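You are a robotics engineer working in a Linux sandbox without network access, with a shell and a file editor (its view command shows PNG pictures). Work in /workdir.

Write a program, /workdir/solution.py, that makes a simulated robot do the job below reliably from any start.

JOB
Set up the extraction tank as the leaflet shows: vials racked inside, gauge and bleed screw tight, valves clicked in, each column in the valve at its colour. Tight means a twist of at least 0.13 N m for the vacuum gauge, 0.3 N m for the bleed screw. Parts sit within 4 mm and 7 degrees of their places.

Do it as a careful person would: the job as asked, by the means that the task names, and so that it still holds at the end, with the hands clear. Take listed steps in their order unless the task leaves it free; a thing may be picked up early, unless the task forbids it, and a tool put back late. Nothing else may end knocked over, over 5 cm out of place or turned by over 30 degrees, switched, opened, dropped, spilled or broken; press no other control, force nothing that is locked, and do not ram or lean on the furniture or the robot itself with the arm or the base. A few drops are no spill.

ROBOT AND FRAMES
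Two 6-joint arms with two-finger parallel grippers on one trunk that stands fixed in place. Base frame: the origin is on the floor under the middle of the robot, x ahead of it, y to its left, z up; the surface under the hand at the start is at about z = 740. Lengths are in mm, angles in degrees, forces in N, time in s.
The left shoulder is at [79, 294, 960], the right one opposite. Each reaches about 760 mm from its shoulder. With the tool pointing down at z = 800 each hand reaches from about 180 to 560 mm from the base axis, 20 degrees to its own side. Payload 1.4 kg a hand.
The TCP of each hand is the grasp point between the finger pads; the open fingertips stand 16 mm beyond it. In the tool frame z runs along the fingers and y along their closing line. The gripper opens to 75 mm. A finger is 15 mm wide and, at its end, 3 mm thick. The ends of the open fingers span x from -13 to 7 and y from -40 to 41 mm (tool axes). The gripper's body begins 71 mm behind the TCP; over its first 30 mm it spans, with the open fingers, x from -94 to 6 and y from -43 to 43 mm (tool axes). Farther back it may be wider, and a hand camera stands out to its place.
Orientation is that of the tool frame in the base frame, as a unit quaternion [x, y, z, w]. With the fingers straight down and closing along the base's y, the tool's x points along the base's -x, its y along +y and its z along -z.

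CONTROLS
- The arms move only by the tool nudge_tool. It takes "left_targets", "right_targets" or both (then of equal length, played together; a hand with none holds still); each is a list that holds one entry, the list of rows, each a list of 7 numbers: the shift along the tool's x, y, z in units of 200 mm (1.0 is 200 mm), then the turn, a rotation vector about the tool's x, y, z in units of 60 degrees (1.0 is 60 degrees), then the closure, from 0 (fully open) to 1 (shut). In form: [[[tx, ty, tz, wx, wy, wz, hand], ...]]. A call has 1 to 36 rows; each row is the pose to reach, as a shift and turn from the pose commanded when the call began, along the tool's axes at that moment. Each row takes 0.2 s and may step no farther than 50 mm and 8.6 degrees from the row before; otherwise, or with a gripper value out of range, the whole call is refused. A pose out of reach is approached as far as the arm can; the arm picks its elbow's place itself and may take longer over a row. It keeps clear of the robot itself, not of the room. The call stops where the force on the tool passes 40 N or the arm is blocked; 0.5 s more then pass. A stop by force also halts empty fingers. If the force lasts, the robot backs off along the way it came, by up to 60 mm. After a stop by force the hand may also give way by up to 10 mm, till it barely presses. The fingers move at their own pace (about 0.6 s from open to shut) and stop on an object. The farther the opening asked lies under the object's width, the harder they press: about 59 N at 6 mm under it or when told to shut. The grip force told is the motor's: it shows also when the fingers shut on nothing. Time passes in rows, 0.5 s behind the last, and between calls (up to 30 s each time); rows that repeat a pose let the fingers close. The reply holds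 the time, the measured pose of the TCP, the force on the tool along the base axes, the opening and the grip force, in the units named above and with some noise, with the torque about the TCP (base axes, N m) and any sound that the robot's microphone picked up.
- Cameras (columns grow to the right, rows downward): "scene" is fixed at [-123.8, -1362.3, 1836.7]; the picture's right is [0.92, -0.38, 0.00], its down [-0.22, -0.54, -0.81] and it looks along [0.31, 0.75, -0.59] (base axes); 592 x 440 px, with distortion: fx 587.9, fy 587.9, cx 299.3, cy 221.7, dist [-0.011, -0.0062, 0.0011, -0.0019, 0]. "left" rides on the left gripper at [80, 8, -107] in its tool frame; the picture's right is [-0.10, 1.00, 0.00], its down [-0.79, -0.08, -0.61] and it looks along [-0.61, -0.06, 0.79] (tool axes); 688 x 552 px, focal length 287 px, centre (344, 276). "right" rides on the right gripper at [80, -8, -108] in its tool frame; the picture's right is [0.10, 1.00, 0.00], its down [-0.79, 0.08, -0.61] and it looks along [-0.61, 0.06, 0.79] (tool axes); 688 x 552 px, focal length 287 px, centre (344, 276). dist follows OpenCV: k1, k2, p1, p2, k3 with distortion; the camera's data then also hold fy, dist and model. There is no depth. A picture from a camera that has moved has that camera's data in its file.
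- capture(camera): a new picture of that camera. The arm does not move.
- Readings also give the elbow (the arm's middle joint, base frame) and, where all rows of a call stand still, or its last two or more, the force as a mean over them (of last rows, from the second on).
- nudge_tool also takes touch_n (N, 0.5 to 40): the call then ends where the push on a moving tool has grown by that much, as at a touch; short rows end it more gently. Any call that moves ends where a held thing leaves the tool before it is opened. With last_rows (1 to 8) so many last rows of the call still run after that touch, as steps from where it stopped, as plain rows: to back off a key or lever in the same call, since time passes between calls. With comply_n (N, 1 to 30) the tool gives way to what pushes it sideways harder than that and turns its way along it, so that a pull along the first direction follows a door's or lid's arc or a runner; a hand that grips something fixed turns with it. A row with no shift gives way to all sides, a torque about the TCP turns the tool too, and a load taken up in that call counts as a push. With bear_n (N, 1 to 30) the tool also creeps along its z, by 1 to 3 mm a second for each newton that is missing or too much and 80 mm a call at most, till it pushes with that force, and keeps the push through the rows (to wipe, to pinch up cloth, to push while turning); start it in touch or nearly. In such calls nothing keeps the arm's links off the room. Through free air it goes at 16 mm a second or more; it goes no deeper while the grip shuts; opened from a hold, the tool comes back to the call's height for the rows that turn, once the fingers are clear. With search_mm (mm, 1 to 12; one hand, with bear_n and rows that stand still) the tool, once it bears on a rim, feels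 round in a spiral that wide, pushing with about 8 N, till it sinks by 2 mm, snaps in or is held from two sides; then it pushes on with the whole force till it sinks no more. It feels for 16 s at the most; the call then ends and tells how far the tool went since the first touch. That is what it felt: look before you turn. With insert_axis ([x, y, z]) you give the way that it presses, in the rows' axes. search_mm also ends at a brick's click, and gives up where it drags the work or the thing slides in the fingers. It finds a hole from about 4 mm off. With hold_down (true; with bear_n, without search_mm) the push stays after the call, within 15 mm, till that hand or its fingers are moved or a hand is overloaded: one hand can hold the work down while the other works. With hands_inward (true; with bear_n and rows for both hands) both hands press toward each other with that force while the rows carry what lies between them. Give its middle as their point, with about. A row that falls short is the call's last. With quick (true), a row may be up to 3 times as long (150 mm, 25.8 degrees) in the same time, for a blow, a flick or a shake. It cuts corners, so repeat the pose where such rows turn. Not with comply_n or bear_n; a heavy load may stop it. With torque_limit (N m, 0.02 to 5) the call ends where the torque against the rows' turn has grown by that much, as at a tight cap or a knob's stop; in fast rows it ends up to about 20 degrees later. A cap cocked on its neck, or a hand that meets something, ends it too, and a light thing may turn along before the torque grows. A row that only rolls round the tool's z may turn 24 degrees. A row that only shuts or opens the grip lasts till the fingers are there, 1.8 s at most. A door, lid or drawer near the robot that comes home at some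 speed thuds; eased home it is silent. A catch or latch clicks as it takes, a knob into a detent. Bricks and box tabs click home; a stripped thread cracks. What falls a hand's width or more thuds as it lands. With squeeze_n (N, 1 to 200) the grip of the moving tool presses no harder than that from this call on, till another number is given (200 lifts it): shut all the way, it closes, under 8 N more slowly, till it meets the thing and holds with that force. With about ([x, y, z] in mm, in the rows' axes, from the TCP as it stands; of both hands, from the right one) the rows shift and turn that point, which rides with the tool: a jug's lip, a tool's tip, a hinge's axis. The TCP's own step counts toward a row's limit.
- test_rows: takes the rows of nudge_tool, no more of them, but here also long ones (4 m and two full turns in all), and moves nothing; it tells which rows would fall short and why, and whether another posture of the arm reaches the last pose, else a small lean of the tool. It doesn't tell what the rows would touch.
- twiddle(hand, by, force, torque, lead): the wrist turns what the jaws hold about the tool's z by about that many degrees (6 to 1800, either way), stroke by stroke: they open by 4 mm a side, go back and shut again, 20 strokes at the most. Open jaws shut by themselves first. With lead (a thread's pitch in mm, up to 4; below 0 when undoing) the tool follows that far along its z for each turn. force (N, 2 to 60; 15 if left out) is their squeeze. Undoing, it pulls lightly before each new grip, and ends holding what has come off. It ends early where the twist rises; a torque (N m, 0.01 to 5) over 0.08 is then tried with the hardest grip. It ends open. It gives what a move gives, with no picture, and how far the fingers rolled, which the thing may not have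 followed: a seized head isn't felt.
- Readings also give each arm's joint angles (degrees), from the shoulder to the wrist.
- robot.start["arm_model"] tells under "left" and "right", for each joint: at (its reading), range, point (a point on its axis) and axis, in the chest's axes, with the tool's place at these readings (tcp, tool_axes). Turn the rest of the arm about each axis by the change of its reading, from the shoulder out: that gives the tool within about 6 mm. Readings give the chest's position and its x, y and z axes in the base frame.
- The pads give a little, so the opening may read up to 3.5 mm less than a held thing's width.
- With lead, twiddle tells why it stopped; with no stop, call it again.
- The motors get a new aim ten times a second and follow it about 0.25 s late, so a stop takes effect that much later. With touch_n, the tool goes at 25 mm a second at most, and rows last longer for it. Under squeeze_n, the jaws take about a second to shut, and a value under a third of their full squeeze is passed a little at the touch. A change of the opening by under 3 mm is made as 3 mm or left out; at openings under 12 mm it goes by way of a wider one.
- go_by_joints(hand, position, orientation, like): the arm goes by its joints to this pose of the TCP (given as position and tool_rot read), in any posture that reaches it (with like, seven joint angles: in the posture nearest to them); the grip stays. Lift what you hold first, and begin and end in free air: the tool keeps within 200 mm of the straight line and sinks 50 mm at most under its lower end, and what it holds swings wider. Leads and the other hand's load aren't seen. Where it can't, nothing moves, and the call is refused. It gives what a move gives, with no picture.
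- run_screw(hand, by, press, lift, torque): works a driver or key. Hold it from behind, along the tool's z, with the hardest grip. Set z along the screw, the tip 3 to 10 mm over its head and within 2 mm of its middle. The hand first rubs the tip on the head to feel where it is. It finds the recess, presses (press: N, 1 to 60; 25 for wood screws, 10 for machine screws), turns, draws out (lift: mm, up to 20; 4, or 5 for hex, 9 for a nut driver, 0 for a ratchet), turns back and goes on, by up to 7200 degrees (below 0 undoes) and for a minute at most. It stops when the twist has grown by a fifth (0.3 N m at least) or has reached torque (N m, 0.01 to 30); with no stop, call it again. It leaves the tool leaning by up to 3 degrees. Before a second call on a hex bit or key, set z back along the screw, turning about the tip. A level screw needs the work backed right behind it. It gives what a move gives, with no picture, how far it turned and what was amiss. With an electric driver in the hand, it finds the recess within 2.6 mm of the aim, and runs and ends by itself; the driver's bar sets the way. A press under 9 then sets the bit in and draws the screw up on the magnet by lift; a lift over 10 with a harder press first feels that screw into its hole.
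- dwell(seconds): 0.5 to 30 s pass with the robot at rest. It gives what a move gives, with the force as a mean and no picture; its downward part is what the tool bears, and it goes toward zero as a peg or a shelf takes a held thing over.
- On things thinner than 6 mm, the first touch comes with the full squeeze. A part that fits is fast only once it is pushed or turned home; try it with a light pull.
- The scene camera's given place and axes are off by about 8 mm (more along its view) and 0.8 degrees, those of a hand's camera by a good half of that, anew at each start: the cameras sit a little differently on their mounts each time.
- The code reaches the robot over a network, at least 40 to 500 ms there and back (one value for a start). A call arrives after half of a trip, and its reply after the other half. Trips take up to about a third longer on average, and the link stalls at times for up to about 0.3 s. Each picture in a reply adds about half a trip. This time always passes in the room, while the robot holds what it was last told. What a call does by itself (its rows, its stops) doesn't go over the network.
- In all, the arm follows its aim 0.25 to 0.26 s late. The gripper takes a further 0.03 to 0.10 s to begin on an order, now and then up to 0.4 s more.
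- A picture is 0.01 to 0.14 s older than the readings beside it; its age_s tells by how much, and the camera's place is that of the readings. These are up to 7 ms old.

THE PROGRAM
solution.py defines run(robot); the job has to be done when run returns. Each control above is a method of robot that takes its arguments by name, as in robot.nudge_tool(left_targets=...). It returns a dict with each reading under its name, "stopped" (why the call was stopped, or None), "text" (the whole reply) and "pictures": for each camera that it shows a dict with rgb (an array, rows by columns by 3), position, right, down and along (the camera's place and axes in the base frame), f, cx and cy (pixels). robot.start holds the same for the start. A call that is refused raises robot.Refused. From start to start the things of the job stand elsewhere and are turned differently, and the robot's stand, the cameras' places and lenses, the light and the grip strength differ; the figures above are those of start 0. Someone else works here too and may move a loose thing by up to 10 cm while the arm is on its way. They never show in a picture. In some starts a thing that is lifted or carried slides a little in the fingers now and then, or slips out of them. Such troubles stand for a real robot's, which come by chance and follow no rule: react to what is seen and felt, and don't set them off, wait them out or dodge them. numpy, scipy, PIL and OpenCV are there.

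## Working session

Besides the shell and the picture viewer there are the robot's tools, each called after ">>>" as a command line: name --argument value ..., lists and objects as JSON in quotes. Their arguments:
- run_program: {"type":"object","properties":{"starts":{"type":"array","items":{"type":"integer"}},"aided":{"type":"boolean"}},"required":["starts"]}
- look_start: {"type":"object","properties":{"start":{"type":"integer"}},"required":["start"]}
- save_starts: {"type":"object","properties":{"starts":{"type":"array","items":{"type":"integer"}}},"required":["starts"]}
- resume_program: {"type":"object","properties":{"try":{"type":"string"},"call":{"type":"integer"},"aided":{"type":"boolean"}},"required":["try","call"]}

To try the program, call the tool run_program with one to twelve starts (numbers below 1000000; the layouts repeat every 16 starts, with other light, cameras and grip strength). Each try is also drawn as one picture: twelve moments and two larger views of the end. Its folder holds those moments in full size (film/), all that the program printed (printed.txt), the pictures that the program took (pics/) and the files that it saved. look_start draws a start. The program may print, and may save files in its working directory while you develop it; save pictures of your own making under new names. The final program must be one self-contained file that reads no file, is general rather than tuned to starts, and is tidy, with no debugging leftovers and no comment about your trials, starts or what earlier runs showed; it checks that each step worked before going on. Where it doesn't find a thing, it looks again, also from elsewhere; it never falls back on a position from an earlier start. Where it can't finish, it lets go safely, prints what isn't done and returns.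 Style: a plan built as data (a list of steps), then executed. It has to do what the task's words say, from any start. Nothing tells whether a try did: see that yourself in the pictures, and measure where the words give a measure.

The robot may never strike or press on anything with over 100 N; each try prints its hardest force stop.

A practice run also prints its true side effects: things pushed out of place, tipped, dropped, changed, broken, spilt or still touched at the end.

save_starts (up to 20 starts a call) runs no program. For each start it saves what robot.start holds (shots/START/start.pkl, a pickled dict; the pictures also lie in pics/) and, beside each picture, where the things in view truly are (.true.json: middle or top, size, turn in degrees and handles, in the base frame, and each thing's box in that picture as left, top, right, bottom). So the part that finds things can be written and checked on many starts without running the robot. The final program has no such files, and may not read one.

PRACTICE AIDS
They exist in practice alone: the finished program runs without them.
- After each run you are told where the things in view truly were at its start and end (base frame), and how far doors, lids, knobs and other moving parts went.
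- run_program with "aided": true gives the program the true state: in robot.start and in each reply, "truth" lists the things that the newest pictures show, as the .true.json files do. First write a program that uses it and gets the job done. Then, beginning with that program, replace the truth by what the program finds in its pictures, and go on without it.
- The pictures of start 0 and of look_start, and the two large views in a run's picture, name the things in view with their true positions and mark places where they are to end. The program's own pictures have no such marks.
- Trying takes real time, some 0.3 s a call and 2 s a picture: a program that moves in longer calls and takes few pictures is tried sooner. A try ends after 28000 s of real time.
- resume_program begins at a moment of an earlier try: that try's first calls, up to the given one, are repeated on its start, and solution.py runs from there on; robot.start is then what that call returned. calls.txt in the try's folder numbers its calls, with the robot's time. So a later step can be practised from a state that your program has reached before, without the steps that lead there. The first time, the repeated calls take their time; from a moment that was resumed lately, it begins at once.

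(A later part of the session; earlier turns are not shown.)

```bash
cd /workdir && cat src/c_sight.py
```

```text
# ---------------------------------------------------------------- what is believed

class Thing:
    """A part, or a camera: its frame within its parent, which is a hand, another thing or nothing."""

    def __init__(self, kind, slot):
        self.kind, self.slot = kind, slot
        self.name = kind + " column" * (kind in COLOURS)
        self.shape = SHAPES.get(kind)
        self.local, self.parent = None, None
        self.big = self.shape is not None and self.shape.radius > 60
        self.lost = self.shape is not None
        self.misses = 0                           # how many pictures in a row have failed to show it
        self.sunk_to = 0.0                        # the height up to which it is in a holder
        self.failed = []                          # the hands and grips that have not worked on it
        self.goal = None                          # the seat that it is bound for
        self.fast = False                         # whether a catch or a thread holds it there

    def pose(self):
        return self.local if self.parent is None else self.parent.pose() @ self.local

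    def middle(self):
        return apply(self.pose(), self.shape.centre)

    def root(self):
        return self if self.parent is None else self.parent.root()

    def twists(self):
        """How the frame moves (at the base's origin) with each uncertain number."""
        J, R = np.zeros((6, UNKNOWNS)), np.eye(3)
        if self.parent is not None:
            J, R = self.parent.twists(), self.parent.pose()[:3, :3]
        J[:, self.slot] = carried(-self.pose()[:3, 3]) @ np.kron(np.eye(2), R)
        return J

    def correct(self, step):
        self.local = twisted(self.local, step, self.local[:3, 3])


# A place within a host (None: the bench). It is entered from depth mm above; a thing less than slack mm over it is in.
# Its lock is what makes a thing fast there, if anything does: "snap" or "thread".
Seat = namedtuple("Seat", "host frame depth slack lock", defaults=(4.0, None))


def seat_frame(seat):
    return seat.frame if seat.host is None else seat.host.pose() @ seat.frame


def offset_from(thing, seat):
    """How far a thing is beside and above its seat, and by how many degrees it leans.

    A long thing is measured at its worse end, a round one at its foot or where it passes the seat's mouth."""
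    T, S = thing.pose(), seat_frame(seat)
    sunk = np.clip(S[2, 3] + seat.depth - T[2, 3], 0, seat.depth)
    points = np.outer([-1, 1], [thing.shape.half[0], 0, 0]) if thing.big else [sunk * UP]
    errors = apply(T, points) - apply(S, points)
    return np.linalg.norm(errors[:, :2], axis=1).max(), errors[:, 2].max(), np.degrees(np.arccos(np.clip(T[:3, 2] @ S[:3, 2], -1, 1)))


def is_in(thing, seat):
    beside, above, lean = offset_from(thing, seat)
    if seat.host is None:
        return beside < 18 and above < 8 and lean < 30
    return beside < 3.5 + (2 if thing.big else seat.depth / 30) and -5 < above < seat.slack and lean < 12


class Hand:
    """The true tool frame of an arm. Its errors: 6 joint offsets, 6 of play, 2 of sag and 5 of the shoulder's place."""

    def __init__(self, drive, slot):
        self.drive, self.name, self.chain, self.slot = drive, drive.name, drive.chain, slot
        self.side = 1 if self.name == "left" else -1
        self.errors = np.r_[np.zeros(12), SAG, np.zeros(5)]
        self.q, self.opening = drive.q, drive.opening
        self.parent = self.camera = self.held = self.gripped = self.source = self.grey = None
        self.kind, self.lost = "hand", False
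        self.cache = (None, None)

    @property
    def shape(self):
        return gripper(round(self.opening), self.side)

    def holds(self):
        return self.held is not None and self.opening > 0.65 * self.gripped

    def effects(self, q):
        torques = self.chain.weight_torques(q)
        return np.c_[np.eye(6), np.eye(6), torques * [0, 1, 1, 0, 0, 0], torques * [0, 0, 0, 1, 1, 1]]

    def base(self):
        return twisted(np.eye(4), np.r_[self.errors[14:], 0], self.chain.points[0])

    def forward(self, q):
        """The true tool frame and joint axes for a reading."""
        T, points, axes = self.chain.forward(q + self.effects(q) @ self.errors[:14])
        base = self.base()
        return base @ T, apply(base, points), axes @ base[:3, :3].T

    def solve(self, T, exact=True):
        """The reading at which the tool truly has a frame; None if it is out of reach."""
        true = self.chain.solve(inverse(self.base()) @ T)
        if true is None:
            return None
        q = true - self.errors[:6]
        if exact:
            q = true - self.effects(q) @ self.errors[:14]
        return q if self.leeway(q) > 0 else None

    def leeway(self, q):
        """How many degrees the tightest joint has left, as it is read and as it truly stands."""
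        offsets = self.errors[:6]
        return np.degrees(min((q + np.minimum(offsets, 0) - self.chain.low - STAY_OFF).min(),
                              (self.chain.high - STAY_OFF * [1, 1, 0, 1, 1, 1] - q - np.maximum(offsets, 0)).min()))

    def trunk_room(self, q, opening=40):
        """How far the hand keeps from the robot's body, both truly and as the robot reckons."""
        corners = gripper(round(opening), self.side).extremes
        return TRUNK.distance(np.vstack([apply(T, corners) for T in (self.forward(q)[0], self.chain.forward(q)[0])])).min()

    def state(self):
        key = self.q.tobytes() + self.errors.tobytes()
        if key != self.cache[0]:
            self.cache = key, self.forward(self.q)
        return self.cache[1]

    def pose(self):
        return self.state()[0]

    def root(self):
        return self

    def twists(self):
        _, points, axes = self.state()
        J = np.zeros((6, UNKNOWNS))
        J[:, self.slot] = np.c_[np.vstack([np.cross(points, axes).T, axes.T]) @ self.effects(self.q),
                                carried(-points[0])[:, :5]]
        return J

    def correct(self, step):
        self.errors = self.errors + step


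ARM_ERRORS = 19
UNKNOWNS = 2 * ARM_ERRORS + 6 * 26
COARSE = 4                                        # pixels to one of a rendering
PLAY = np.radians([0.07, 0.06, 0.08, 0.12, 0.1, 0.1])
STAY_OFF = np.radians([2, 2, 10, 1.5, 20, 1.5])    # from the joints' ends and from singular postures
SAG = np.radians([0.03, 0.45])                    # per N m, of the big and of the small joints


def carried(offset):
    """Takes a twist to a point that lies at an offset from its own."""
    M = np.eye(6)
    M[:3, 3:] = np.cross(offset, np.eye(3))
    return M


def twisted(T, twist, centre):
    R = turn(twist[3:])
    return frame(centre + twist[:3] + R @ (T[:3, 3] - centre), R @ T[:3, :3])


def spread(mm, degrees):
    """Covariance of a twist from its standard deviations along and about each axis."""
    return np.diag(np.r_[np.broadcast_to(mm, 3), np.radians(np.broadcast_to(degrees, 3))] ** 2)


class Belief:
    """A Kalman filter over the arms' errors, the cameras' mounts and the poses of all parts."""

    def __init__(self, body, pictures):
        self.cov = np.zeros((UNKNOWNS, UNKNOWNS))
        self.hands = {name: Hand(drive, slice(ARM_ERRORS * k, ARM_ERRORS * (k + 1)))
                      for k, (name, drive) in enumerate(body.drives.items())}
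        self.things = []
        self.area = None                          # the corners of the part of the bench that the job takes up
        for name, hand in self.hands.items():
            picture = pictures[name]
            axes = Rotation.from_matrix(np.c_[picture["right"], picture["down"], picture["along"]]).as_matrix()
            hand.camera = self.add("camera")
            hand.camera.local, hand.camera.parent = inverse(hand.drive.told) @ frame(picture["position"], axes), hand
        self.forget_arms()

    def add(self, kind):
        first = 2 * ARM_ERRORS + 6 * len(self.things)
        self.things.append(Thing(kind, slice(first, first + 6)))
        return self.things[-1]

    def known(self):
        return [thing for thing in self.things if thing.shape and not thing.root().lost]

    def lose(self, thing):
        thing.local, thing.parent, thing.lost = thing.pose(), None, True

    def other(self, hand):
        return self.hands["right" if hand.name == "left" else "left"]

    def reset(self, block, cov):
        self.cov[block.slot, :] = self.cov[:, block.slot] = 0
        self.cov[block.slot, block.slot] = cov

    def forget_arms(self):
        for hand in self.hands.values():
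            self.reset(hand, np.diag(np.r_[np.radians([0.8, 0.8, 0.8, 2.8, 1.6, 2.2]), PLAY, 0.6 * SAG,
                                           13, 4, 4, np.radians([0.4, 0.8])] ** 2))
            self.reset(hand.camera, spread([6, 5, 7], 0.6))

    def put(self, thing, T, cov, parent=None, pivot=None):
        """Sets a pose anew; cov is about the pivot and along the parent's axes."""
        thing.local, thing.parent, thing.lost = T if parent is None else inverse(parent.pose()) @ T, parent, False
        thing.misses = 0
        self.reset(thing, 0.0)
        self.loosen(thing, cov, thing.middle() if pivot is None else pivot)

    def loosen(self, thing, cov, pivot):
        R = np.eye(3) if thing.parent is None else thing.parent.pose()[:3, :3]
        M = carried((thing.pose()[:3, 3] - pivot) @ R)
        self.cov[thing.slot, thing.slot] += M @ cov @ M.T

    def advance(self, readings):
        """Takes new joint readings and openings; the play fades with the way gone."""
        for name, (q, opening) in readings.items():
            hand = self.hands[name]
            kept = np.exp(-np.abs(q - hand.q).max() / 0.5)
            play = slice(hand.slot.start + 6, hand.slot.start + 12)
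            self.cov[play, :] *= kept
            self.cov[:, play] *= kept
            self.cov[play, play] += np.diag(PLAY ** 2 * (1 - kept ** 2))
            hand.errors = hand.errors * np.r_[np.ones(6), np.full(6, kept), np.ones(7)]
            hand.q, hand.opening = q, opening

    def link(self, thing, seer):
        """How a thing's middle moves against another frame with each uncertain number."""
        return carried(apply(thing.pose(), thing.shape.centre)) @ (thing.twists() - seer.twists())

    def doubt(self, thing, seer):
        H = self.link(thing, seer)
        return H @ self.cov @ H.T

    def slack(self, hand, point):
        """How unsure it is where a point by the known things lies, as a hand's camera sees it."""
        anchors = [thing.twists() for thing in self.known() if thing.parent is None][:1]
        H = carried(point) @ (hand.camera.twists() - sum(anchors))
        return H @ self.cov @ H.T

    def scene(self, without=None):
        things = self.known() + list(self.hands.values())
        return [(thing.shape, thing.pose()) for thing in things if thing is not without] + [(TRUNK, np.eye(4))]

    def rendering(self, view):
        """Coarse pictures of the depth, the colour and the number of the known things in a view."""
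        self.advance(view.readings)
        eye = view.hand.camera.pose()
        grid = np.dstack(np.meshgrid(*(np.arange(0, n, COARSE) + (COARSE - 1) / 2 for n in view.size)))
        rays = view.rays(eye, grid.reshape(-1, 2))
        reach, colour, owner = cast(self.scene(), eye[:3, 3], rays)
        depth = (reach * (rays @ eye[:3, 2])).astype(np.float32).reshape(grid.shape[:2])
        near = cv2.erode(depth, np.ones((5, 5)))
        return np.where(near < 135, near, depth), colour.reshape(*depth.shape, 3).astype(np.float32), owner.reshape(depth.shape)

    def misfit(self, fit):
        """The twist from where a fit saw its thing to where it is believed to be."""
        now, seen = fit.thing.pose(), fit.camera.pose() @ fit.relative
        centre = fit.thing.shape.centre
        return np.r_[apply(now, centre) - apply(seen, centre), turn_of(now[:3, :3] @ seen[:3, :3].T)]

    def surprise(self, fit):
        """Squared Mahalanobis distance between a fit and the belief."""
        weight, pull = fit.information()
        pull = pull - weight @ self.misfit(fit)
        return float(pull @ np.linalg.pinv(weight + weight @ self.doubt(fit.thing, fit.camera) @ weight, 1e-13) @ pull)

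    def update(self, fit):
        total = np.zeros(UNKNOWNS)
        for _ in range(4):
            weight, pull = fit.information()
            H = self.link(fit.thing, fit.camera)
            gain = self.cov @ H.T @ np.linalg.inv(np.eye(6) + weight @ H @ self.cov @ H.T)
            step = gain @ (pull - weight @ (self.misfit(fit) - H @ total)) - total
            total += step
            for block in [*self.hands.values(), *self.things]:
                if block.parent is not None or block.shape is not None and step[block.slot].any():
                    block.correct(step[block.slot])
            if norm((H @ step) * [1, 1, 1, 200, 200, 200]) < 1:
                break
        self.cov -= gain @ weight @ H @ self.cov
        self.cov = (self.cov + self.cov.T) / 2


# ---------------------------------------------------------------- pictures

class View:
    """One picture of a hand camera, in multiples of the bench's colour."""

    def __init__(self, belief, hand, picture, readings):
        self.hand, self.readings = hand, readings
        self.focal, self.middle = picture["f"], np.array([picture["cx"], picture["cy"]]) - 0.5
        rgb = cv2.GaussianBlur(np.asarray(picture["rgb"], np.float32), (0, 0), 0.7)
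        self.size = np.array(rgb.shape[1::-1])
        belief.advance(readings)
        pixels = np.dstack(np.meshgrid(*(np.arange(6, n, 12) for n in self.size))).reshape(-1, 2)
        eye, rays = self.eye()[:3, 3], self.rays(self.eye(), pixels)
        reach = (BENCH - eye[2]) / np.minimum(rays[:, 2], -1e-3)
        bare = (reach < 450) & within_reach(eye + reach[:, None] * rays) & np.isinf(cast(belief.scene(), eye, rays)[0])
        if bare.sum() > 200 or hand.grey is None:
            hand.grey = commonest(rgb[pixels[bare, 1], pixels[bare, 0]], hand.grey)
        self.image = rgb / hand.grey.astype(np.float32)

    def eye(self):
        """The camera's frame when the picture was taken, by what is now known of the arm."""
        return self.hand.forward(self.readings[self.hand.name][0])[0] @ self.hand.camera.local

    def project(self, camera, points):
        local = (points - camera[:3, 3]) @ camera[:3, :3]
        pixels = self.middle + self.focal * local[..., :2] / np.maximum(local[..., 2:], 1.0)
        return pixels, local

    def rays(self, camera, pixels):
        return unit(np.c_[(pixels - self.middle) / self.focal, np.ones(len(pixels))]) @ camera[:3, :3].T

    def inside(self, pixels, border=4):
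        return ((pixels >= border) & (pixels <= self.size - 1 - border)).all(-1)


def sample(image, pixels):
    return cv2.remap(image, pixels.astype(np.float32), None, cv2.INTER_LINEAR, borderMode=cv2.BORDER_REPLICATE)


def commonest(colours, guess=None):
    grey = np.percentile(colours, 60, axis=0) if guess is None else guess
    for width in (0.35, 0.25, 0.15, 0.1):
        near = np.abs(colours / grey - 1).max(1) < width
        grey = np.median(colours[near], axis=0) if near.any() else grey
    return grey


def within_reach(places):
    return (places[:, 0] > 130) & (places[:, 0] < 780) & (np.abs(places[:, 1]) < 720)


def cast(scene, eye, rays):
    """Distance, colour and place in the scene (a list of shapes with frames) of what each ray hits."""
    reach, colour, owner = np.full(len(rays), np.inf), np.ones((len(rays), 3)), np.full(len(rays), -1)
    for k, (shape, T) in enumerate(scene):
        to = apply(T, shape.centre) - eye
        near = np.flatnonzero(to @ to - np.maximum(rays @ to, 0) ** 2 < shape.radius ** 2)
        if len(near):
            t, tone, normal = shape.cast(apply(inverse(T), eye), rays[near] @ T[:3, :3])
            first = t < reach[near]
            near = near[first]
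            reach[near], owner[near] = t[first], k
            colour[near] = tone[first] * (0.67 + 0.33 * normal[first] @ T[2, :3])[:, None]
    return reach, colour, owner


class Fit:
    """Fits the edges of a thing to a picture, starting from a pose with a given doubt."""

    def __init__(self, view, thing, T, doubt, others):
        self.view, self.thing, self.others = view, thing, others
        self.camera = view.hand.camera
        self.eye = self.camera.pose()
        self.T, self.moved = T, np.zeros(6)
        self.support = self.amount = 0.0
        self.doubt = doubt + spread(0.3, 0.1)
        if self.outline() and (not self.search() or self.outline()):
            self.refine()
        self.relative = inverse(self.eye) @ self.T

    def outline(self):
        """Chooses the edge points that show, each with the step of colour expected across it."""
        view, shape, eye = self.view, self.thing.shape, self.eye[:3, 3]
        scale = norm(apply(self.T, shape.centre) - eye) / view.focal
        points, directions = shape.edges(apply(inverse(self.T), eye), scale * (5 if self.thing.big else 2.2))
        points, directions = apply(self.T, points), directions @ self.T[:3, :3].T
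        pixels, local = view.project(self.eye, points)
        along = view.project(self.eye, points + directions)[0] - pixels
        keep = view.inside(pixels) & (local[:, 2] > 30) & (np.linalg.norm(along, axis=1) * scale > 0.25)
        points, pixels, across = points[keep], pixels[keep], unit(along[keep])[:, ::-1] * [1, -1]
        if len(points) < 8:
            return False
        offsets = np.array([0, -1.4, 1.4])[:, None, None]
        scene = [(shape, self.T)] + self.others
        reach, colour, owner = (a.reshape(3, len(points), -1) for a in
                                cast(scene, eye, view.rays(self.eye, (pixels + offsets * across).reshape(-1, 2))))
        depth = np.linalg.norm(points - eye, axis=1)
        wide = cast(self.others, eye, view.rays(self.eye, (pixels + 2.5 * offsets[1:] * across).reshape(-1, 2)))[0]
        self.expect(colour[1], colour[2])
        keep = (reach[0, :, 0] > depth - 0.8) & (wide.reshape(2, -1).min(0) > depth - 6) & (self.size > 1.5)
        keep &= (owner[1:, :, 0] == 0).any(0) & ((points[:, 2] > self.thing.sunk_to) | self.thing.big)
        self.points, self.across = apply(inverse(self.T), points[keep]), across[keep]
        self.expect(colour[1, keep], colour[2, keep])
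        return keep.sum() >= 8

    def expect(self, before, after):
        """Sets the steps of colour in a measure that makes little of light and shade on either side."""
        sides = np.stack([before, after], 2)
        self.whiten = np.linalg.inv(np.linalg.cholesky(0.065 ** 2 * np.eye(3) + 0.1 ** 2 * sides @ sides.transpose(0, 2, 1)))
        step = np.einsum("nij,nj->ni", self.whiten, after - before)
        self.contrast, self.size = unit(step), np.linalg.norm(step, axis=1)
        self.worth, self.brighter = np.minimum(self.size / 4, 1), np.sign((after - before).sum(1))

    def profiles(self, offsets):
        """How sharply the colour steps as expected, at offsets across each edge; and the edges' leverage."""
        points = apply(self.T, self.points)
        pixels, local = self.view.project(self.eye, points)
        lever = np.c_[self.across, -(self.across * local[:, :2]).sum(1) / local[:, 2]] * self.view.focal / local[:, 2:]
        lever = lever @ self.eye[:3, :3].T
        lever = np.c_[lever, np.cross(points - apply(self.T, self.thing.shape.centre), lever)]
        if offsets is None:
            return lever
        places = pixels[:, None] + offsets[:, None] * self.across[:, None]
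        half = 0.8 * self.across[:, None]
        steps = (sample(self.view.image, places + half) - sample(self.view.image, places - half)) @ self.whiten.transpose(0, 2, 1)
        along = np.einsum("ntc,nc->nt", steps, self.contrast)
        stray = np.sqrt(np.maximum((steps ** 2).sum(2) - along ** 2, 0))
        return np.maximum(along - 0.4 * stray, 0) * self.view.inside(places, 1), lever

    def shift(self, twist):
        self.T = twisted(self.T, twist, apply(self.T, self.thing.shape.centre))
        self.moved += twist

    def search(self):
        """Tries many poses within the doubt; says whether the best lies well off the first."""
        root = np.linalg.cholesky(self.doubt + 1e-12 * np.eye(6))
        width = np.percentile(np.linalg.norm(self.profiles(None) @ root, axis=1), 90)
        if width < 0.7:
            return False
        span = min(3 * width + 2, 60)
        step = 0.5 if span < 12 else 1.0
        offsets = np.arange(-span, span, step)
        strength, lever = self.profiles(offsets)
        strength = (strength / (strength + 0.12 * self.size[:, None])).astype(np.float32)
        strength *= self.worth[:, None] * 60 / self.worth.sum()
        some = slice(None, None, len(lever) // 300 + 1)
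        strength, lever = strength[some] * some.step, lever[some] @ root
        random = np.random.default_rng(0)
        best, scatter = np.zeros((1, 6)), 1.2
        while True:
            blur = max(0.25 * scatter * width, 0.5)
            smooth = cv2.GaussianBlur(strength, (2 * int(3 * blur / step) + 1, 1), blur / step) * max(1.0, blur / 1.2)
            tries = np.vstack([best, best[random.integers(len(best), size=700)] + scatter * random.normal(size=(700, 6))])
            at = np.clip((tries @ lever.T + span) / step + 0.5, 0, len(offsets) - 1).astype(int)
            score = smooth[np.arange(len(lever)), at].sum(1) - 0.25 * (tries ** 2).sum(1)
            best = tries[np.argsort(-score)[:12]]
            if scatter * width < 0.8:
                break
            scatter *= 0.6
        self.shift(root @ best[0])
        return np.abs(lever @ best[0]).max() > 2

    def refine(self):
        offsets = np.arange(-3, 3.01, 0.5)
        prior = np.linalg.inv(self.doubt)
        for window in (1.6, 1.2, 1.0, 0.8):
            strength, lever = self.profiles(offsets)
            rows = np.arange(len(strength))
            peak = np.clip((strength * np.exp(-0.5 * (offsets / (1.5 * window)) ** 2)).argmax(1), 2, len(offsets) - 3)
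            for _ in range(2):
                peak = np.clip(peak + np.sign(strength[rows, peak + 1] - strength[rows, peak - 1]).astype(int)
                               * (np.maximum(strength[rows, peak + 1], strength[rows, peak - 1]) > strength[rows, peak]),
                               1, len(offsets) - 2)
            before, top, after = (strength[rows, peak + k] for k in (-1, 0, 1))
            error = offsets[peak] + 0.25 * (after - before) / np.maximum(2 * top - before - after, 1e-6)
            sure = np.clip((top - 0.12) / (0.14 * self.size), 0, 1) * (top >= np.maximum(before, after))
            error = np.clip(error, -3, 3)
            weights = sure * self.worth / (1 + (error / window) ** 2) ** 2 / 0.6 ** 2
            # Blur lets bright parts swell into dark ones; that shared shift is left out of the fit.
            swell = self.brighter * weights / np.sqrt(weights.sum() + 1 / 0.25 ** 2)
            self.weight = lever.T @ (weights[:, None] * lever) - np.outer(swell @ lever, swell @ lever)
            self.pull = lever.T @ (weights * error) - (swell @ lever) * (swell @ error)
            step = np.linalg.solve(self.weight + prior, self.pull - prior @ self.moved)
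            self.shift(step)
            self.pull -= self.weight @ step
        self.errors, self.sure = error - lever @ step, sure
        worth = self.worth ** 2
        self.amount = worth.sum()
        self.support = float((worth * sure * (np.abs(self.errors) < 1.2)).sum() / worth.sum())

    def information(self):
        """The fit as a quadratic in the thing's twist, no sharper than the shapes are true."""
        R = np.kron(np.eye(2), self.camera.pose()[:3, :3] @ self.eye[:3, :3].T)
        soften = np.linalg.inv(np.eye(6) + self.weight @ spread(0.2, 10 / self.thing.shape.radius))
        return R @ soften @ self.weight @ R.T, R @ soften @ self.pull


class FingerFit(Fit):
    """Fits the outline of a hand's own open fingers, which tells how its camera is mounted."""

    def outline(self):
        hand, points, across = self.thing, [], []
        for sign in (-1, 1):
            outer = np.c_[FINGER[:, 1], sign * (hand.opening / 2 + FINGER[:, 3]), FINGER[:, 0]]
            inner = np.c_[FINGER[:, 2], np.full(len(FINGER), sign * hand.opening / 2), FINGER[:, 0]]
            for line, outward in ((outer[1:-1], sign), (inner[1:-2], -sign)):
                for a, b in zip(line, line[1:]):
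                    points.append(spaced(a, b, 1.5))
                    ends = self.view.project(self.eye, apply(self.T, [a, b, a + [0, outward, 0]]))[0]
                    normal = unit(ends[1] - ends[0])[::-1] * [1, -1]
                    across.append(np.tile(normal * np.sign(normal @ (ends[2] - ends[0])), (len(points[-1]), 1)))
        self.points, self.across = np.vstack(points), np.vstack(across)
        self.expect(np.full((len(self.points), 3), 0.4), np.ones((len(self.points), 3)))
        return True
```

```bash
cd /workdir && cat src/e_room.py src/f_eyes.py
```

```text
# ---------------------------------------------------------------- keeping clear

AMPLE = 20.0                                      # more clearance than this is of no interest
WRIST_MOTOR = [0, 25, 50, 72]                     # how far the middle of it stands out along the fifth axis
LIFT = np.radians([0, -6, 0, 3, 0, 0])            # a change of posture that raises the hand
ROAM = np.radians([9, 6, 12, 14, 12, 18])         # how far a detour strays at each bend


class Room:
    """What one hand, and what it carries, has to keep clear of."""

    def __init__(self, belief, hand, without=(), alone=False):
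        self.hand, self.area = hand, belief.area
        self.floor = min([BENCH] + [apply(thing.pose(), thing.shape.extremes)[:, 2].min() for thing in without])
        solids = [(thing.shape, thing.pose()) for thing in belief.known() if thing not in without and thing.root() is not hand]
        self.solids = [(shape, inverse(T), apply(T, shape.centre)) for shape, T in solids + [(TRUNK, np.eye(4))]]
        other = belief.other(hand)
        T, joints, axes = other.state()
        links = [spaced(a, b, 40) for a, b in zip(joints[1:4], joints[2:5])] + [joints[4] + 20 * axes[4]]
        self.balls = np.vstack(links + [apply(T, [[-44, 0, -150], [-50, -25, -80], [-50, 25, -80], [0, 0, -25], [50, 0, -115]])])
        if alone:
            self.balls = self.balls[:0]

    def distance(self, points, margins=0.0):
        """The least distance of some points from the surroundings, less their margins."""
        margins = np.broadcast_to(margins, len(points))
        height = points[:, 2] - self.floor
        least = min(AMPLE, (height - margins).min() + 2)
        if self.area is None:
            least = min(least, height.min() - 120)
        else:
            # Whatever stands around the job's own parts is taken to rise steeply.
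            beyond = np.maximum(points[:, :2] - self.area[1], [[-np.inf, self.area[0, 1]]] - points[:, :2]).max(1) - 20
            least = min(least, (np.maximum((height - 2.4 * beyond) / 2.6, height - 240) - margins)[beyond > 0].min(initial=AMPLE))
        low, high = points.min(0), points.max(0)
        for shape, into, middle in self.solids:
            if norm(middle - np.clip(middle, low, high)) < shape.radius + AMPLE:
                local = apply(into, points)
                near = (np.abs(local - shape.centre) < shape.half + max(least, 0) + margins.max()).all(1)
                if near.any():
                    least = min(least, (shape.distance(local[near]) - margins[near]).min())
        for ball in self.balls[np.linalg.norm(self.balls - np.clip(self.balls, low, high), axis=1) < 65 + AMPLE]:
            least = min(least, np.linalg.norm(points - ball, axis=1).min() - 65)
        return least

    def clearance(self, T, opening):
        """Of the hand at a frame; the farther from the fingertips, the more room is asked for."""
        cloud = gripper(round(opening), self.hand.side).cloud
        return self.distance(apply(T, cloud), 0.045 * (np.linalg.norm(cloud, axis=1) + 10))

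    def arm_room(self, q, opening):
        """Of the forearm and the wrist at a posture, and of the hand from the robot's body."""
        T, joints, axes = self.hand.forward(q)
        wrist = apply(T, self.hand.chain.wrist)
        links = np.vstack([spaced(joints[2], joints[3], 30), spaced(joints[3], wrist, 20), wrist + np.outer(WRIST_MOTOR, axes[4])])
        return min(self.distance(links, 46.0), self.hand.trunk_room(q, opening) - 11)

    def passage(self, q, opening):
        """Of the hand, its forearm and its load at a posture."""
        T = self.hand.forward(q)[0]
        least = min(self.clearance(T, opening), self.arm_room(q, opening))
        held = self.hand.held
        return least if held is None else min(least, self.distance(apply(T @ held.local, held.shape.cloud)))

    def course(self, postures, mm=14.0):
        """Postures a short way apart along straight joint moves."""
        out = []
        for a, b in zip(postures, postures[1:]):
            way, degrees = gap(self.hand.chain.forward(a)[0], self.hand.chain.forward(b)[0])
            count = int(max(way, 2.2 * degrees, 3 * np.degrees(np.abs(b - a).max())) / mm) + 1
            out += [a + (b - a) * (k + 1) / count for k in range(count)]
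        return out

    def route(self, start, goal, opening, least_lift=0):
        """Postures to pass on a clear way between two others: with the arm raised as far as is needed, or else by a detour."""
        hand, random = self.hand, np.random.default_rng(least_lift)
        ends = [(hand.chain.forward(q)[0][:3, 3], self.passage(q, opening)) for q in (start, goal)]

        def is_clear(postures, wanted):
            course = self.course(postures)
            return all(hand.leeway(q) > 0 for q in postures if q is not start and q is not goal) and all(
                self.passage(q, opening) > min(wanted, *(least - 1.5 + wanted / 100 * norm(hand.chain.forward(q)[0][:3, 3] - p)
                                                         for p, least in ends))
                for q in (course[k] for k in random.permutation(len(course))))

        for lifts in sorted(product(range(least_lift, 5), repeat=2), key=sum):
            vias = [q + lift * LIFT for q, lift in zip((start, goal), lifts) if lift]
            if is_clear([start, *vias, goal], 15):
                return [*vias, goal]
        trees = [[start]], [[goal]]
        for k in range(1500):
            wanted, tree, facing = max(15 - k / 50, 4), trees[k % 2], trees[1 - k % 2]
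            branch = tree[random.integers(len(tree)) if k % 4 < 2 else 0]
            q = branch[-1] + random.uniform(0.1, 1.2) * (random.uniform(0, 4) * LIFT + random.normal(size=6) * ROAM)
            if is_clear([branch[-1], q], wanted):
                tree.append(branch + [q])
                nearest = min(facing, key=lambda other: norm(other[-1] - q) + 0.2 * len(other))
                if is_clear([q, nearest[-1]], wanted):
                    return (tree[-1] + nearest[::-1])[::1 - 2 * (k % 2)][1:]
        raise Trouble("there is no clear way for the %s hand" % hand.name)


# ---------------------------------------------------------------- moving the hands

class Arms:
    """Moves the hands by what is believed of them."""

    def __init__(self, body, belief):
        self.body, self.belief = body, belief

    def sync(self):
        self.belief.advance(self.body.readings())

    def follow(self, hand, path, wrenches=None, **options):
        done = self.body.follow({hand.name: path}, wrenches and {hand.name: wrenches}, **options)
        self.sync()
        return done

    def open(self, hand, mm, **options):
        hand.drive.closure = float(np.clip(1 - mm / FULL_OPENING, 0, 1))
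        self.body.send({hand.name: [hand.drive.aim] * 3}, **options)
        self.sync()

    def check_hold(self, hand):
        if hand.held is not None and not hand.holds():
            raise Trouble("the %s has slipped out" % hand.held.name)

    def travel(self, hand, goal, opening=None):
        """Goes to a posture by a clear way; by a higher one if it is stopped."""
        if opening is not None:
            hand.drive.closure = 1 - opening / FULL_OPENING
        for least_lift in range(3):
            room = Room(self.belief, hand)
            course = np.array([hand.q] + room.course([hand.q] + room.route(hand.q, goal, max(hand.opening, opening or 0), least_lift)))
            count = int(0.55 * len(course)) + 2
            along = (1 - np.cos(np.linspace(0, np.pi, count + 1)[1:])) / 2 * (len(course) - 1)
            done = self.follow(hand, list(np.array([np.interp(along, np.arange(len(course)), joint) for joint in course.T]).T))
            self.check_hold(hand)
            if done:
                return
        raise Trouble("the %s arm was stopped on its way" % hand.name)

    def rise(self, hand, mm):
        """Lifts a hand straight up, as far as it gets."""
        start = hand.pose()
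        path = [hand.solve(shifted(start, z * UP)) for z in np.linspace(0, mm, int(abs(mm) / 9) + 2)[1:]]
        path = [q for q in path if q is not None]
        if path:
            self.follow(hand, path)

    def relax(self, hand):
        self.follow(hand, [hand.q] * 2, slop=0)

    def rest_posture(self, hand):
        return hand.solve(tool([270, 440 * hand.side, 1000], 30 * hand.side, 10))

    def park(self, hand):
        if np.abs(hand.q - self.rest_posture(hand)).max() > 0.15:
            self.travel(hand, self.rest_posture(hand))

    def straight(self, hand, goal, mm=12.0, start=None):
        """Postures along a straight line to a frame."""
        start = hand.pose() if start is None else start
        way, degrees = gap(start, goal)
        count = int(max(way, 2.5 * degrees) / mm) + 1
        path = [hand.solve(blend(start, goal, (k + 1) / count)) for k in range(count)]
        if path[-1] is None:
            raise Trouble("the %s hand can't reach that far" % hand.name)
        return [q for q in path if q is not None]

# ---------------------------------------------------------------- looking

PARTS = {"lid": 1, "rack": 1, "tank": 1, "strip": 2, "tray": 1, "vial": 5, "gauge": 1, "screw": 1, "valve": 5,
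         **dict.fromkeys(COLOURS, 1)}
SIGHT = np.array([-0.34, 0.0, 0.94])              # a line of sight that passes under the fingers, in the tool frame

# Looks for the left hand, mirrored for the right: where to (the later ones from the lid), yaw, pitch and height of the hand.
FIRST_LOOKS = [((450, 50), -22, 8, 230), ((350, 60), -55, 0, 230), ((520, 40), -20, 25, 230), ((430, -60), -45, 10, 230),
               ((430, 200), 0, 10, 230)]
ROUND_LOOKS = [((-60, 265), 0, 10, 165), ((105, 255), -15, 20, 160), ((20, 160), -60, 20, 165), ((-60, 290), 35, 15, 170),
               ((20, 70), -5, 30, 180)]
EXTRA_LOOKS = [((150, 170), -10, 30, 160), ((-150, 170), -70, 5, 160), ((0, 230), -100, 10, 160), ((60, 340), 20, 25, 180),
               ((-110, 330), 70, 10, 170), ((-130, 0), -30, 5, 160), ((130, 0), -35, 35, 170)]


class Eyes:
    """Takes pictures and keeps the belief in step with them."""

    def __init__(self, body, belief, arms):
        self.body, self.belief, self.arms = body, belief, arms
        self.parts = {kind: [belief.add(kind) for _ in range(count)] for kind, count in PARTS.items()}

    def snap(self, hand):
        picture = self.body.robot.capture(camera=hand.name)["pictures"][hand.name]
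        return View(self.belief, hand, picture, self.body.readings())

    def vantage(self, hand, target, yaw, pitch, height):
        """A posture from which a point is well in view, as near to the asked one as the arm gets."""
        R = tool((0, 0, 0), yaw, pitch)[:3, :3]
        place, sight = target - R @ hand.camera.local[:3, 3], R @ SIGHT
        place += sight * (BENCH + height - place[2]) / sight[2]
        easy = hand.chain.points[0] + 300 * unit((target - hand.chain.points[0]) * [1, 1, 0])
        easy = np.array([max(easy[0], 300), easy[1], 950])
        room = Room(self.belief, hand)
        for share in np.linspace(0, 1, 25):
            q = hand.solve(frame(place + share * (easy - place), R))
            if q is not None and hand.leeway(q) > 3 and room.passage(q, FULL_OPENING) > 15:
                return q
        return None

    def views_of(self, hand, looks, origin=(0, 0, 0)):
        """Pictures from a list of looks that is given for the left hand."""
        for (x, y), yaw, pitch, height in looks:
            self.arms.park(self.belief.other(hand))
            q = self.vantage(hand, np.array([origin[0] + x, origin[1] + hand.side * y, max(origin[2], BENCH + 10)]), hand.side * yaw, pitch, height)
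            if q is not None:
                self.arms.travel(hand, q, None if hand.held else FULL_OPENING)
                yield self.snap(hand)

    def absorb(self, view, doubt=None, moving=True):
        """Fits all known things that a picture shows; gives the share of each one's edges that is there."""
        belief, camera, shares = self.belief, view.hand.camera, {}
        belief.advance(view.readings)
        for thing in sorted(belief.known(), key=lambda thing: -thing.shape.radius):
            if norm(thing.middle() - camera.pose()[:3, 3]) > (600 if thing.big else 420):
                continue
            wide = belief.doubt(thing, camera) + spread(1.5, 0.4 if thing.big else 2) if doubt is None else doubt
            fit = Fit(view, thing, thing.pose(), wide, belief.scene(thing))
            if thing is view.hand.held and (fit.support < 0.75 or belief.surprise(fit) > 20):
                fit = self.fit_slid(view, fit)
            if fit.amount > (25 if thing.big else 8):
                behind_glass = thing.root().kind == "tank" and thing.kind in ("rack", "vial")
                shares[thing] = fit.support + 0.15 * behind_glass
                if fit.support > 0.55:
                    jolted = belief.surprise(fit) > 30
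                    if moving and thing.parent is None:
                        belief.loosen(thing, resting_doubt(thing, 2 if jolted else 0.1, 0.3), thing.middle())
                    elif moving and jolted and fit.support > 0.65:
                        belief.loosen(thing, seated_doubt(thing, 1.5), thing.middle())
                    if belief.surprise(fit) < 40:
                        belief.update(fit)
        return shares

    def fit_slid(self, view, fit):
        """Tries whether a held thing has slid in the fingers; gives the fit to go by."""
        belief, thing, cov = self.belief, fit.thing, self.belief.cov.copy()
        surprising = fit.support > 0.72 and belief.surprise(fit) > 20
        belief.loosen(thing, grip_doubt(5, 12), view.hand.pose()[:3, 3])
        slid = Fit(view, thing, thing.pose(), fit.doubt + belief.doubt(thing, view.hand.camera), belief.scene(thing))
        if surprising or slid.support > max(0.7 - 0.1 * thing.big, fit.support + 0.1):
            return max(fit, slid, key=lambda fit: fit.support)
        belief.cov = cov
        return fit

    def check_lengthwise(self, view, thing):
        """A long thing that has been pushed along its length looks much the same; tries whether it has."""
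        belief, root, fits = self.belief, thing.root(), []
        along = np.r_[thing.pose()[:3, 0], 0, 0, 0]
        doubt = belief.doubt(thing, view.hand.camera) + spread(1.5, 0.4) + 5 ** 2 * np.outer(along, along)
        others = [(other.shape, other.pose()) for other in [*belief.known(), *belief.hands.values()] if other.root() is not root]
        for slots in (0, -1, 1, -2, 2):
            fit = Fit(view, thing, shifted(thing.pose(), slots * PITCH * along[:3]), doubt, others)
            fits.append(((fit.support - 0.07 * (slots != 0)) * (fit.amount > 25 or slots == 0), fit.T[:3, 3] - thing.pose()[:3, 3]))
        support, shift = max(fits, key=lambda pair: pair[0])
        if support > 0.62 and fits[0][0] > 0 and norm(shift) > 8:
            belief.put(root, shifted(root.local, shift * [1, 1, 0]), resting_doubt(root, 4))

    def look(self, hand, wanted=None):
        if hand.held:
            self.belief.loosen(hand.held, grip_doubt(0.6, 1.2), hand.pose()[:3, 3])
        view = self.snap(hand)
        if wanted is not None and wanted.big:
            self.check_lengthwise(view, wanted)
        shares = self.absorb(view)
        for thing, share in shares.items():
            thing.misses = thing.misses + 1 if share < 0.3 else 0
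        return shares

    def side_look(self, hand, place):
        """Has the other hand look from the side at what a hand holds over a place."""
        belief, seer, foot = self.belief, self.belief.other(hand), hand.held.pose()[:3, 3]
        points, own = np.array([place + 2 * UP, foot + 3 * UP, hand.held.middle()]), unit(foot - hand.camera.pose()[:3, 3])
        scene, options = belief.scene(hand.held), []
        for yaw, pitch in product(range(-110, 31, 20), (20, 42)):
            q = self.vantage(seer, foot, seer.side * yaw, pitch, foot[2] - BENCH + 125 - pitch)
            if q is not None:
                eye = seer.forward(q)[0] @ seer.camera.local
                rays, way = unit(points - eye[:3, 3]), norm(foot - eye[:3, 3])
                hidden = cast(scene + [(seer.shape, seer.forward(q)[0])], eye[:3, 3], rays)[0] < way - 25
                if not hidden[1] and (rays @ eye[:3, 2] > 0.8).all():
                    options.append((norm(cross(own, rays[1])) * norm(rays[1, :2]) / way / (1 + hidden.sum()), q))
        if options:
            self.arms.travel(seer, max(options, key=lambda option: option[0])[1], FULL_OPENING)
            belief.loosen(hand.held, grip_doubt(0.8, 1.5), hand.pose()[:3, 3])
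            self.look(seer)
            self.arms.park(seer)

    def nearest_hand(self, place):
        """The hand on the side of a place, unless that one is holding something."""
        hand = self.belief.hands["left" if place[1] > 0 else "right"]
        return self.belief.other(hand) if hand.held else hand

    def circle(self, hand, place):
        """Pictures of a place from three sides, each with the shares of the things that it shows."""
        bearing = hand.side * heading(place - hand.chain.points[0])
        looks = [((0, 0), bearing + yaw, pitch, place[2] - BENCH + 140) for yaw, pitch in ((0, 10), (-55, 15), (55, 15))]
        return [(view, self.absorb(view)) for view in self.views_of(hand, looks, place)]

    def shows(self, thing, sights):
        """Whether some pictures bear out where a thing is believed to be."""
        shares = sorted(shares[thing] for _, shares in sights if thing in shares)
        return bool(shares) and np.mean(shares[-2:]) > 0.55

    def review(self, wanted):
        """Looks for any loose thing that the last pictures have failed to show, and for a wanted one if it is lost."""
        for thing in self.belief.known():
            if thing.misses > 1 and thing.parent is None and thing is not wanted:
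                self.relocate(thing, far=False)
        if wanted.local is None:
            self.comb(wanted, self.belief.hands["right"])
        elif wanted.root().lost:
            self.relocate(wanted.root())

    def relocate(self, thing, hand=None, far=True):
        """Looks for a thing that may not be where it is believed to be: first close by, then all over the bench."""
        belief, last = self.belief, thing.middle()
        hand, thing.misses = hand or self.nearest_hand(last), 0
        sights = self.circle(hand, last)
        views, doubted = [view for view, _ in sights], not thing.lost
        if doubted and not self.shows(thing, sights) and thing.parent is not None:
            if self.shows(thing.root(), sights) or self.shows(thing.parent, sights):
                belief.loosen(thing, seated_doubt(thing, 4), last)
            else:
                self.relocate(thing.root(), hand)
                views = [view for view, _ in self.circle(hand, thing.middle())]
            sights = [(view, self.absorb(view)) for view in views]
        if thing.lost or not self.shows(thing, sights):
            belief.lose(thing)
            before = thing.local
            if self.seek(thing, views, around([last[:2]] * 2, 130)) and self.bears_out(thing, views):
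                pass
            elif far:
                self.comb(thing, hand)
            else:
                thing.local = before
                thing.lost = not (thing.big and doubted)
        self.arms.sync()

    def comb(self, thing, hand):
        """Looks for a lost thing all over the bench."""
        belief, views, phantoms = self.belief, [], [(0.0, 0.0)]
        origin = self.parts["lid"][0].middle() * [0, 1, 0] + [belief.area[:, 0].mean(), 0, 0]

        def zone(places):
            return within_reach(places) & (np.linalg.norm(places[:, None] - phantoms, axis=2).min(1) > 20)

        for looks, seer in product((ROUND_LOOKS, EXTRA_LOOKS), (hand, belief.other(hand))):
            for view in self.views_of(seer, looks, origin):
                self.absorb(view)
                views = views[-9:] + [view]
            if self.seek(thing, views, zone):
                phantoms.append(thing.middle()[:2])
                if self.bears_out(thing, views):
                    return
        self.arms.sync()
        raise Trouble("the %s is nowhere to be seen" % thing.name)

    def bears_out(self, thing, views):
        """Refines a thing that has just been found in some pictures and looks at it from close by; if that fails, it is lost again."""
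        for view in views:
            self.absorb(view, moving=False)
        self.arms.sync()
        if not self.shows(thing, self.circle(self.nearest_hand(thing.middle()), thing.middle())):
            self.belief.lose(thing)
            return False
        low, high = self.extent()
        self.belief.area = np.array([np.minimum(self.belief.area[0], low), np.maximum(self.belief.area[1], high)])
        return True

    def seek(self, thing, views, zone):
        """Looks in some pictures for a lost thing: by what it carries, in its seat, on the bench and on top of other things."""
        belief, seat = self.belief, thing.goal
        load = [other for other in belief.things if other.big and other.parent is thing]
        if load:
            top = max(load, key=lambda other: other.local[2, 3])
            for seen in Search(belief, views, Relief([], top.pose()[2, 3] - BENCH)).find({top.kind: 1}, zone, 6, 0.55):
                T = min((seen.local @ frame(R=spin(angle)) for angle in (0, 180)), key=lambda T: gap(T, top.pose())[1])
                T = T @ inverse(top.local)
                belief.put(thing, frame([*T[:2, 3], BENCH], spin(heading(T[:3, 0]))), spread([4, 4, 0.3], [0.15, 0.15, 1.5]))
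            return not thing.lost
        if seat and seat.host and not seat.host.root().lost:
            search, mouth = Search(belief, views), seat_frame(seat)[2, 3] + seat.depth
            seen, support = max((search.verify(thing.kind, shifted(seat_frame(seat), height * UP), mouth - BENCH)
                                 for height in (0, seat.slack - 2)), key=lambda pair: pair[1])
            if support > 0.55 - 0.12 * thing.big and is_in(seen, seat._replace(slack=seat.slack + 5)):
                belief.put(thing, seen.local, seated_doubt(thing, 2), seat.host)
                thing.sunk_to = mouth
                return True
        thing.fast = False
        return not self.find([thing], views, zone, (None, Relief(belief.known())))

    def find(self, things, views, zone, reliefs=(None,)):
        """Looks in some pictures for things that are lost; gives those that stay so."""
        for (spare, least), relief in product(((2, 0.62), (22, 0.5)), reliefs):
            kinds = [thing.kind for thing in things]
            wanted = {kind: kinds.count(kind) for kind in kinds}
            for seen in Search(self.belief, views, relief).find(wanted, zone, spare, least) if kinds else ():
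                thing = min((thing for thing in things if thing.kind == seen.kind),
                            key=lambda thing: 0 if thing.local is None else norm(thing.middle() - seen.middle()))
                self.belief.put(thing, seen.local, resting_doubt(seen, 4))
                thing.sunk_to = seen.sunk_to
                things = [thing for thing in things if thing.lost]
        return things

    def register(self, hand):
        """Finds the lid with one hand's camera, and from it the gross errors of that arm."""
        belief, lid = self.belief, self.parts["lid"][0]
        for view in self.views_of(hand, FIRST_LOOKS):
            self.fit_fingers(view)
            known, lid.lost = not lid.lost, True
            found = Search(belief, [view]).candidates("lid", 2, within_reach)
            lid.lost = not known
            belief.advance(view.readings)
            for score, T, _ in found[:1]:
                along = np.r_[unit(T[:3, 3] - view.eye()[:3, 3]), 0, 0, 0]
                fit = Fit(view, lid, T, spread(3, 3.5) + 15 ** 2 * np.outer(along, along), belief.scene(lid))
                if score > 0.26 and fit.support > 0.55:
                    if not known:
                        belief.put(lid, T, spread([30, 30, 0.3], [0.15, 0.15, 10]))
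                    belief.update(fit)
                    return view
        raise Trouble("the lid is nowhere to be seen")

    def fit_fingers(self, view):
        hand = view.hand
        self.belief.advance(view.readings)
        fit = FingerFit(view, hand, hand.pose(), self.belief.doubt(hand, hand.camera), [])
        if fit.support > 0.7:
            self.belief.update(fit)

    def replay(self, views):
        """Estimates everything anew from the same pictures, now that more is known to be in them."""
        belief = self.belief
        belief.forget_arms()
        for thing in belief.known():
            belief.put(thing, thing.local, resting_doubt(thing, 8))
        for hand in belief.hands.values():
            for view in [view for view in views if view.hand is hand][:2]:
                self.fit_fingers(view)
        for view in views:
            self.absorb(view, spread(2.5, 1), moving=False)

    def survey(self):
        """Finds all parts, and the errors of the arms."""
        belief, lid, views = self.belief, self.parts["lid"][0], []
        hands = sorted(belief.hands.values(), key=lambda hand: hand.side)
        for looks in (ROUND_LOOKS, EXTRA_LOOKS):
            for hand in hands:
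                if looks is ROUND_LOOKS:
                    views.append(self.register(hand))
                for view in self.views_of(hand, looks, lid.middle()):
                    views.append(view)
                    self.absorb(view, moving=False)
            for big in (True, False):
                zone = around(self.extent(), [150, 230]) if looks is ROUND_LOOKS and not big else within_reach
                self.find([thing for thing in belief.things if thing.lost and thing.big == big], views, zone)
                self.replay(views)
            if not any(thing.lost for thing in belief.things):
                break
        belief.area = self.extent()
        self.arms.sync()

    def extent(self):
        corners = np.vstack([apply(thing.pose(), thing.shape.extremes)[:, :2] for thing in self.belief.known()])
        return np.array([corners.min(0), corners.max(0)])


def grip_doubt(mm, degrees):
    """A held thing slides between the pads and turns about their closing line."""
    return spread([mm, 0.05 * mm, mm], [0.12 * degrees, degrees, 0.12 * degrees])


def seated_doubt(thing, mm):
    return spread(mm, 70 * mm / (thing.shape.radius + 15))


def around(box, margin):
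    """A zone to search in."""
    return lambda places: within_reach(places) & ((places > box[0] - margin) & (places < box[1] + margin)).all(1)
```

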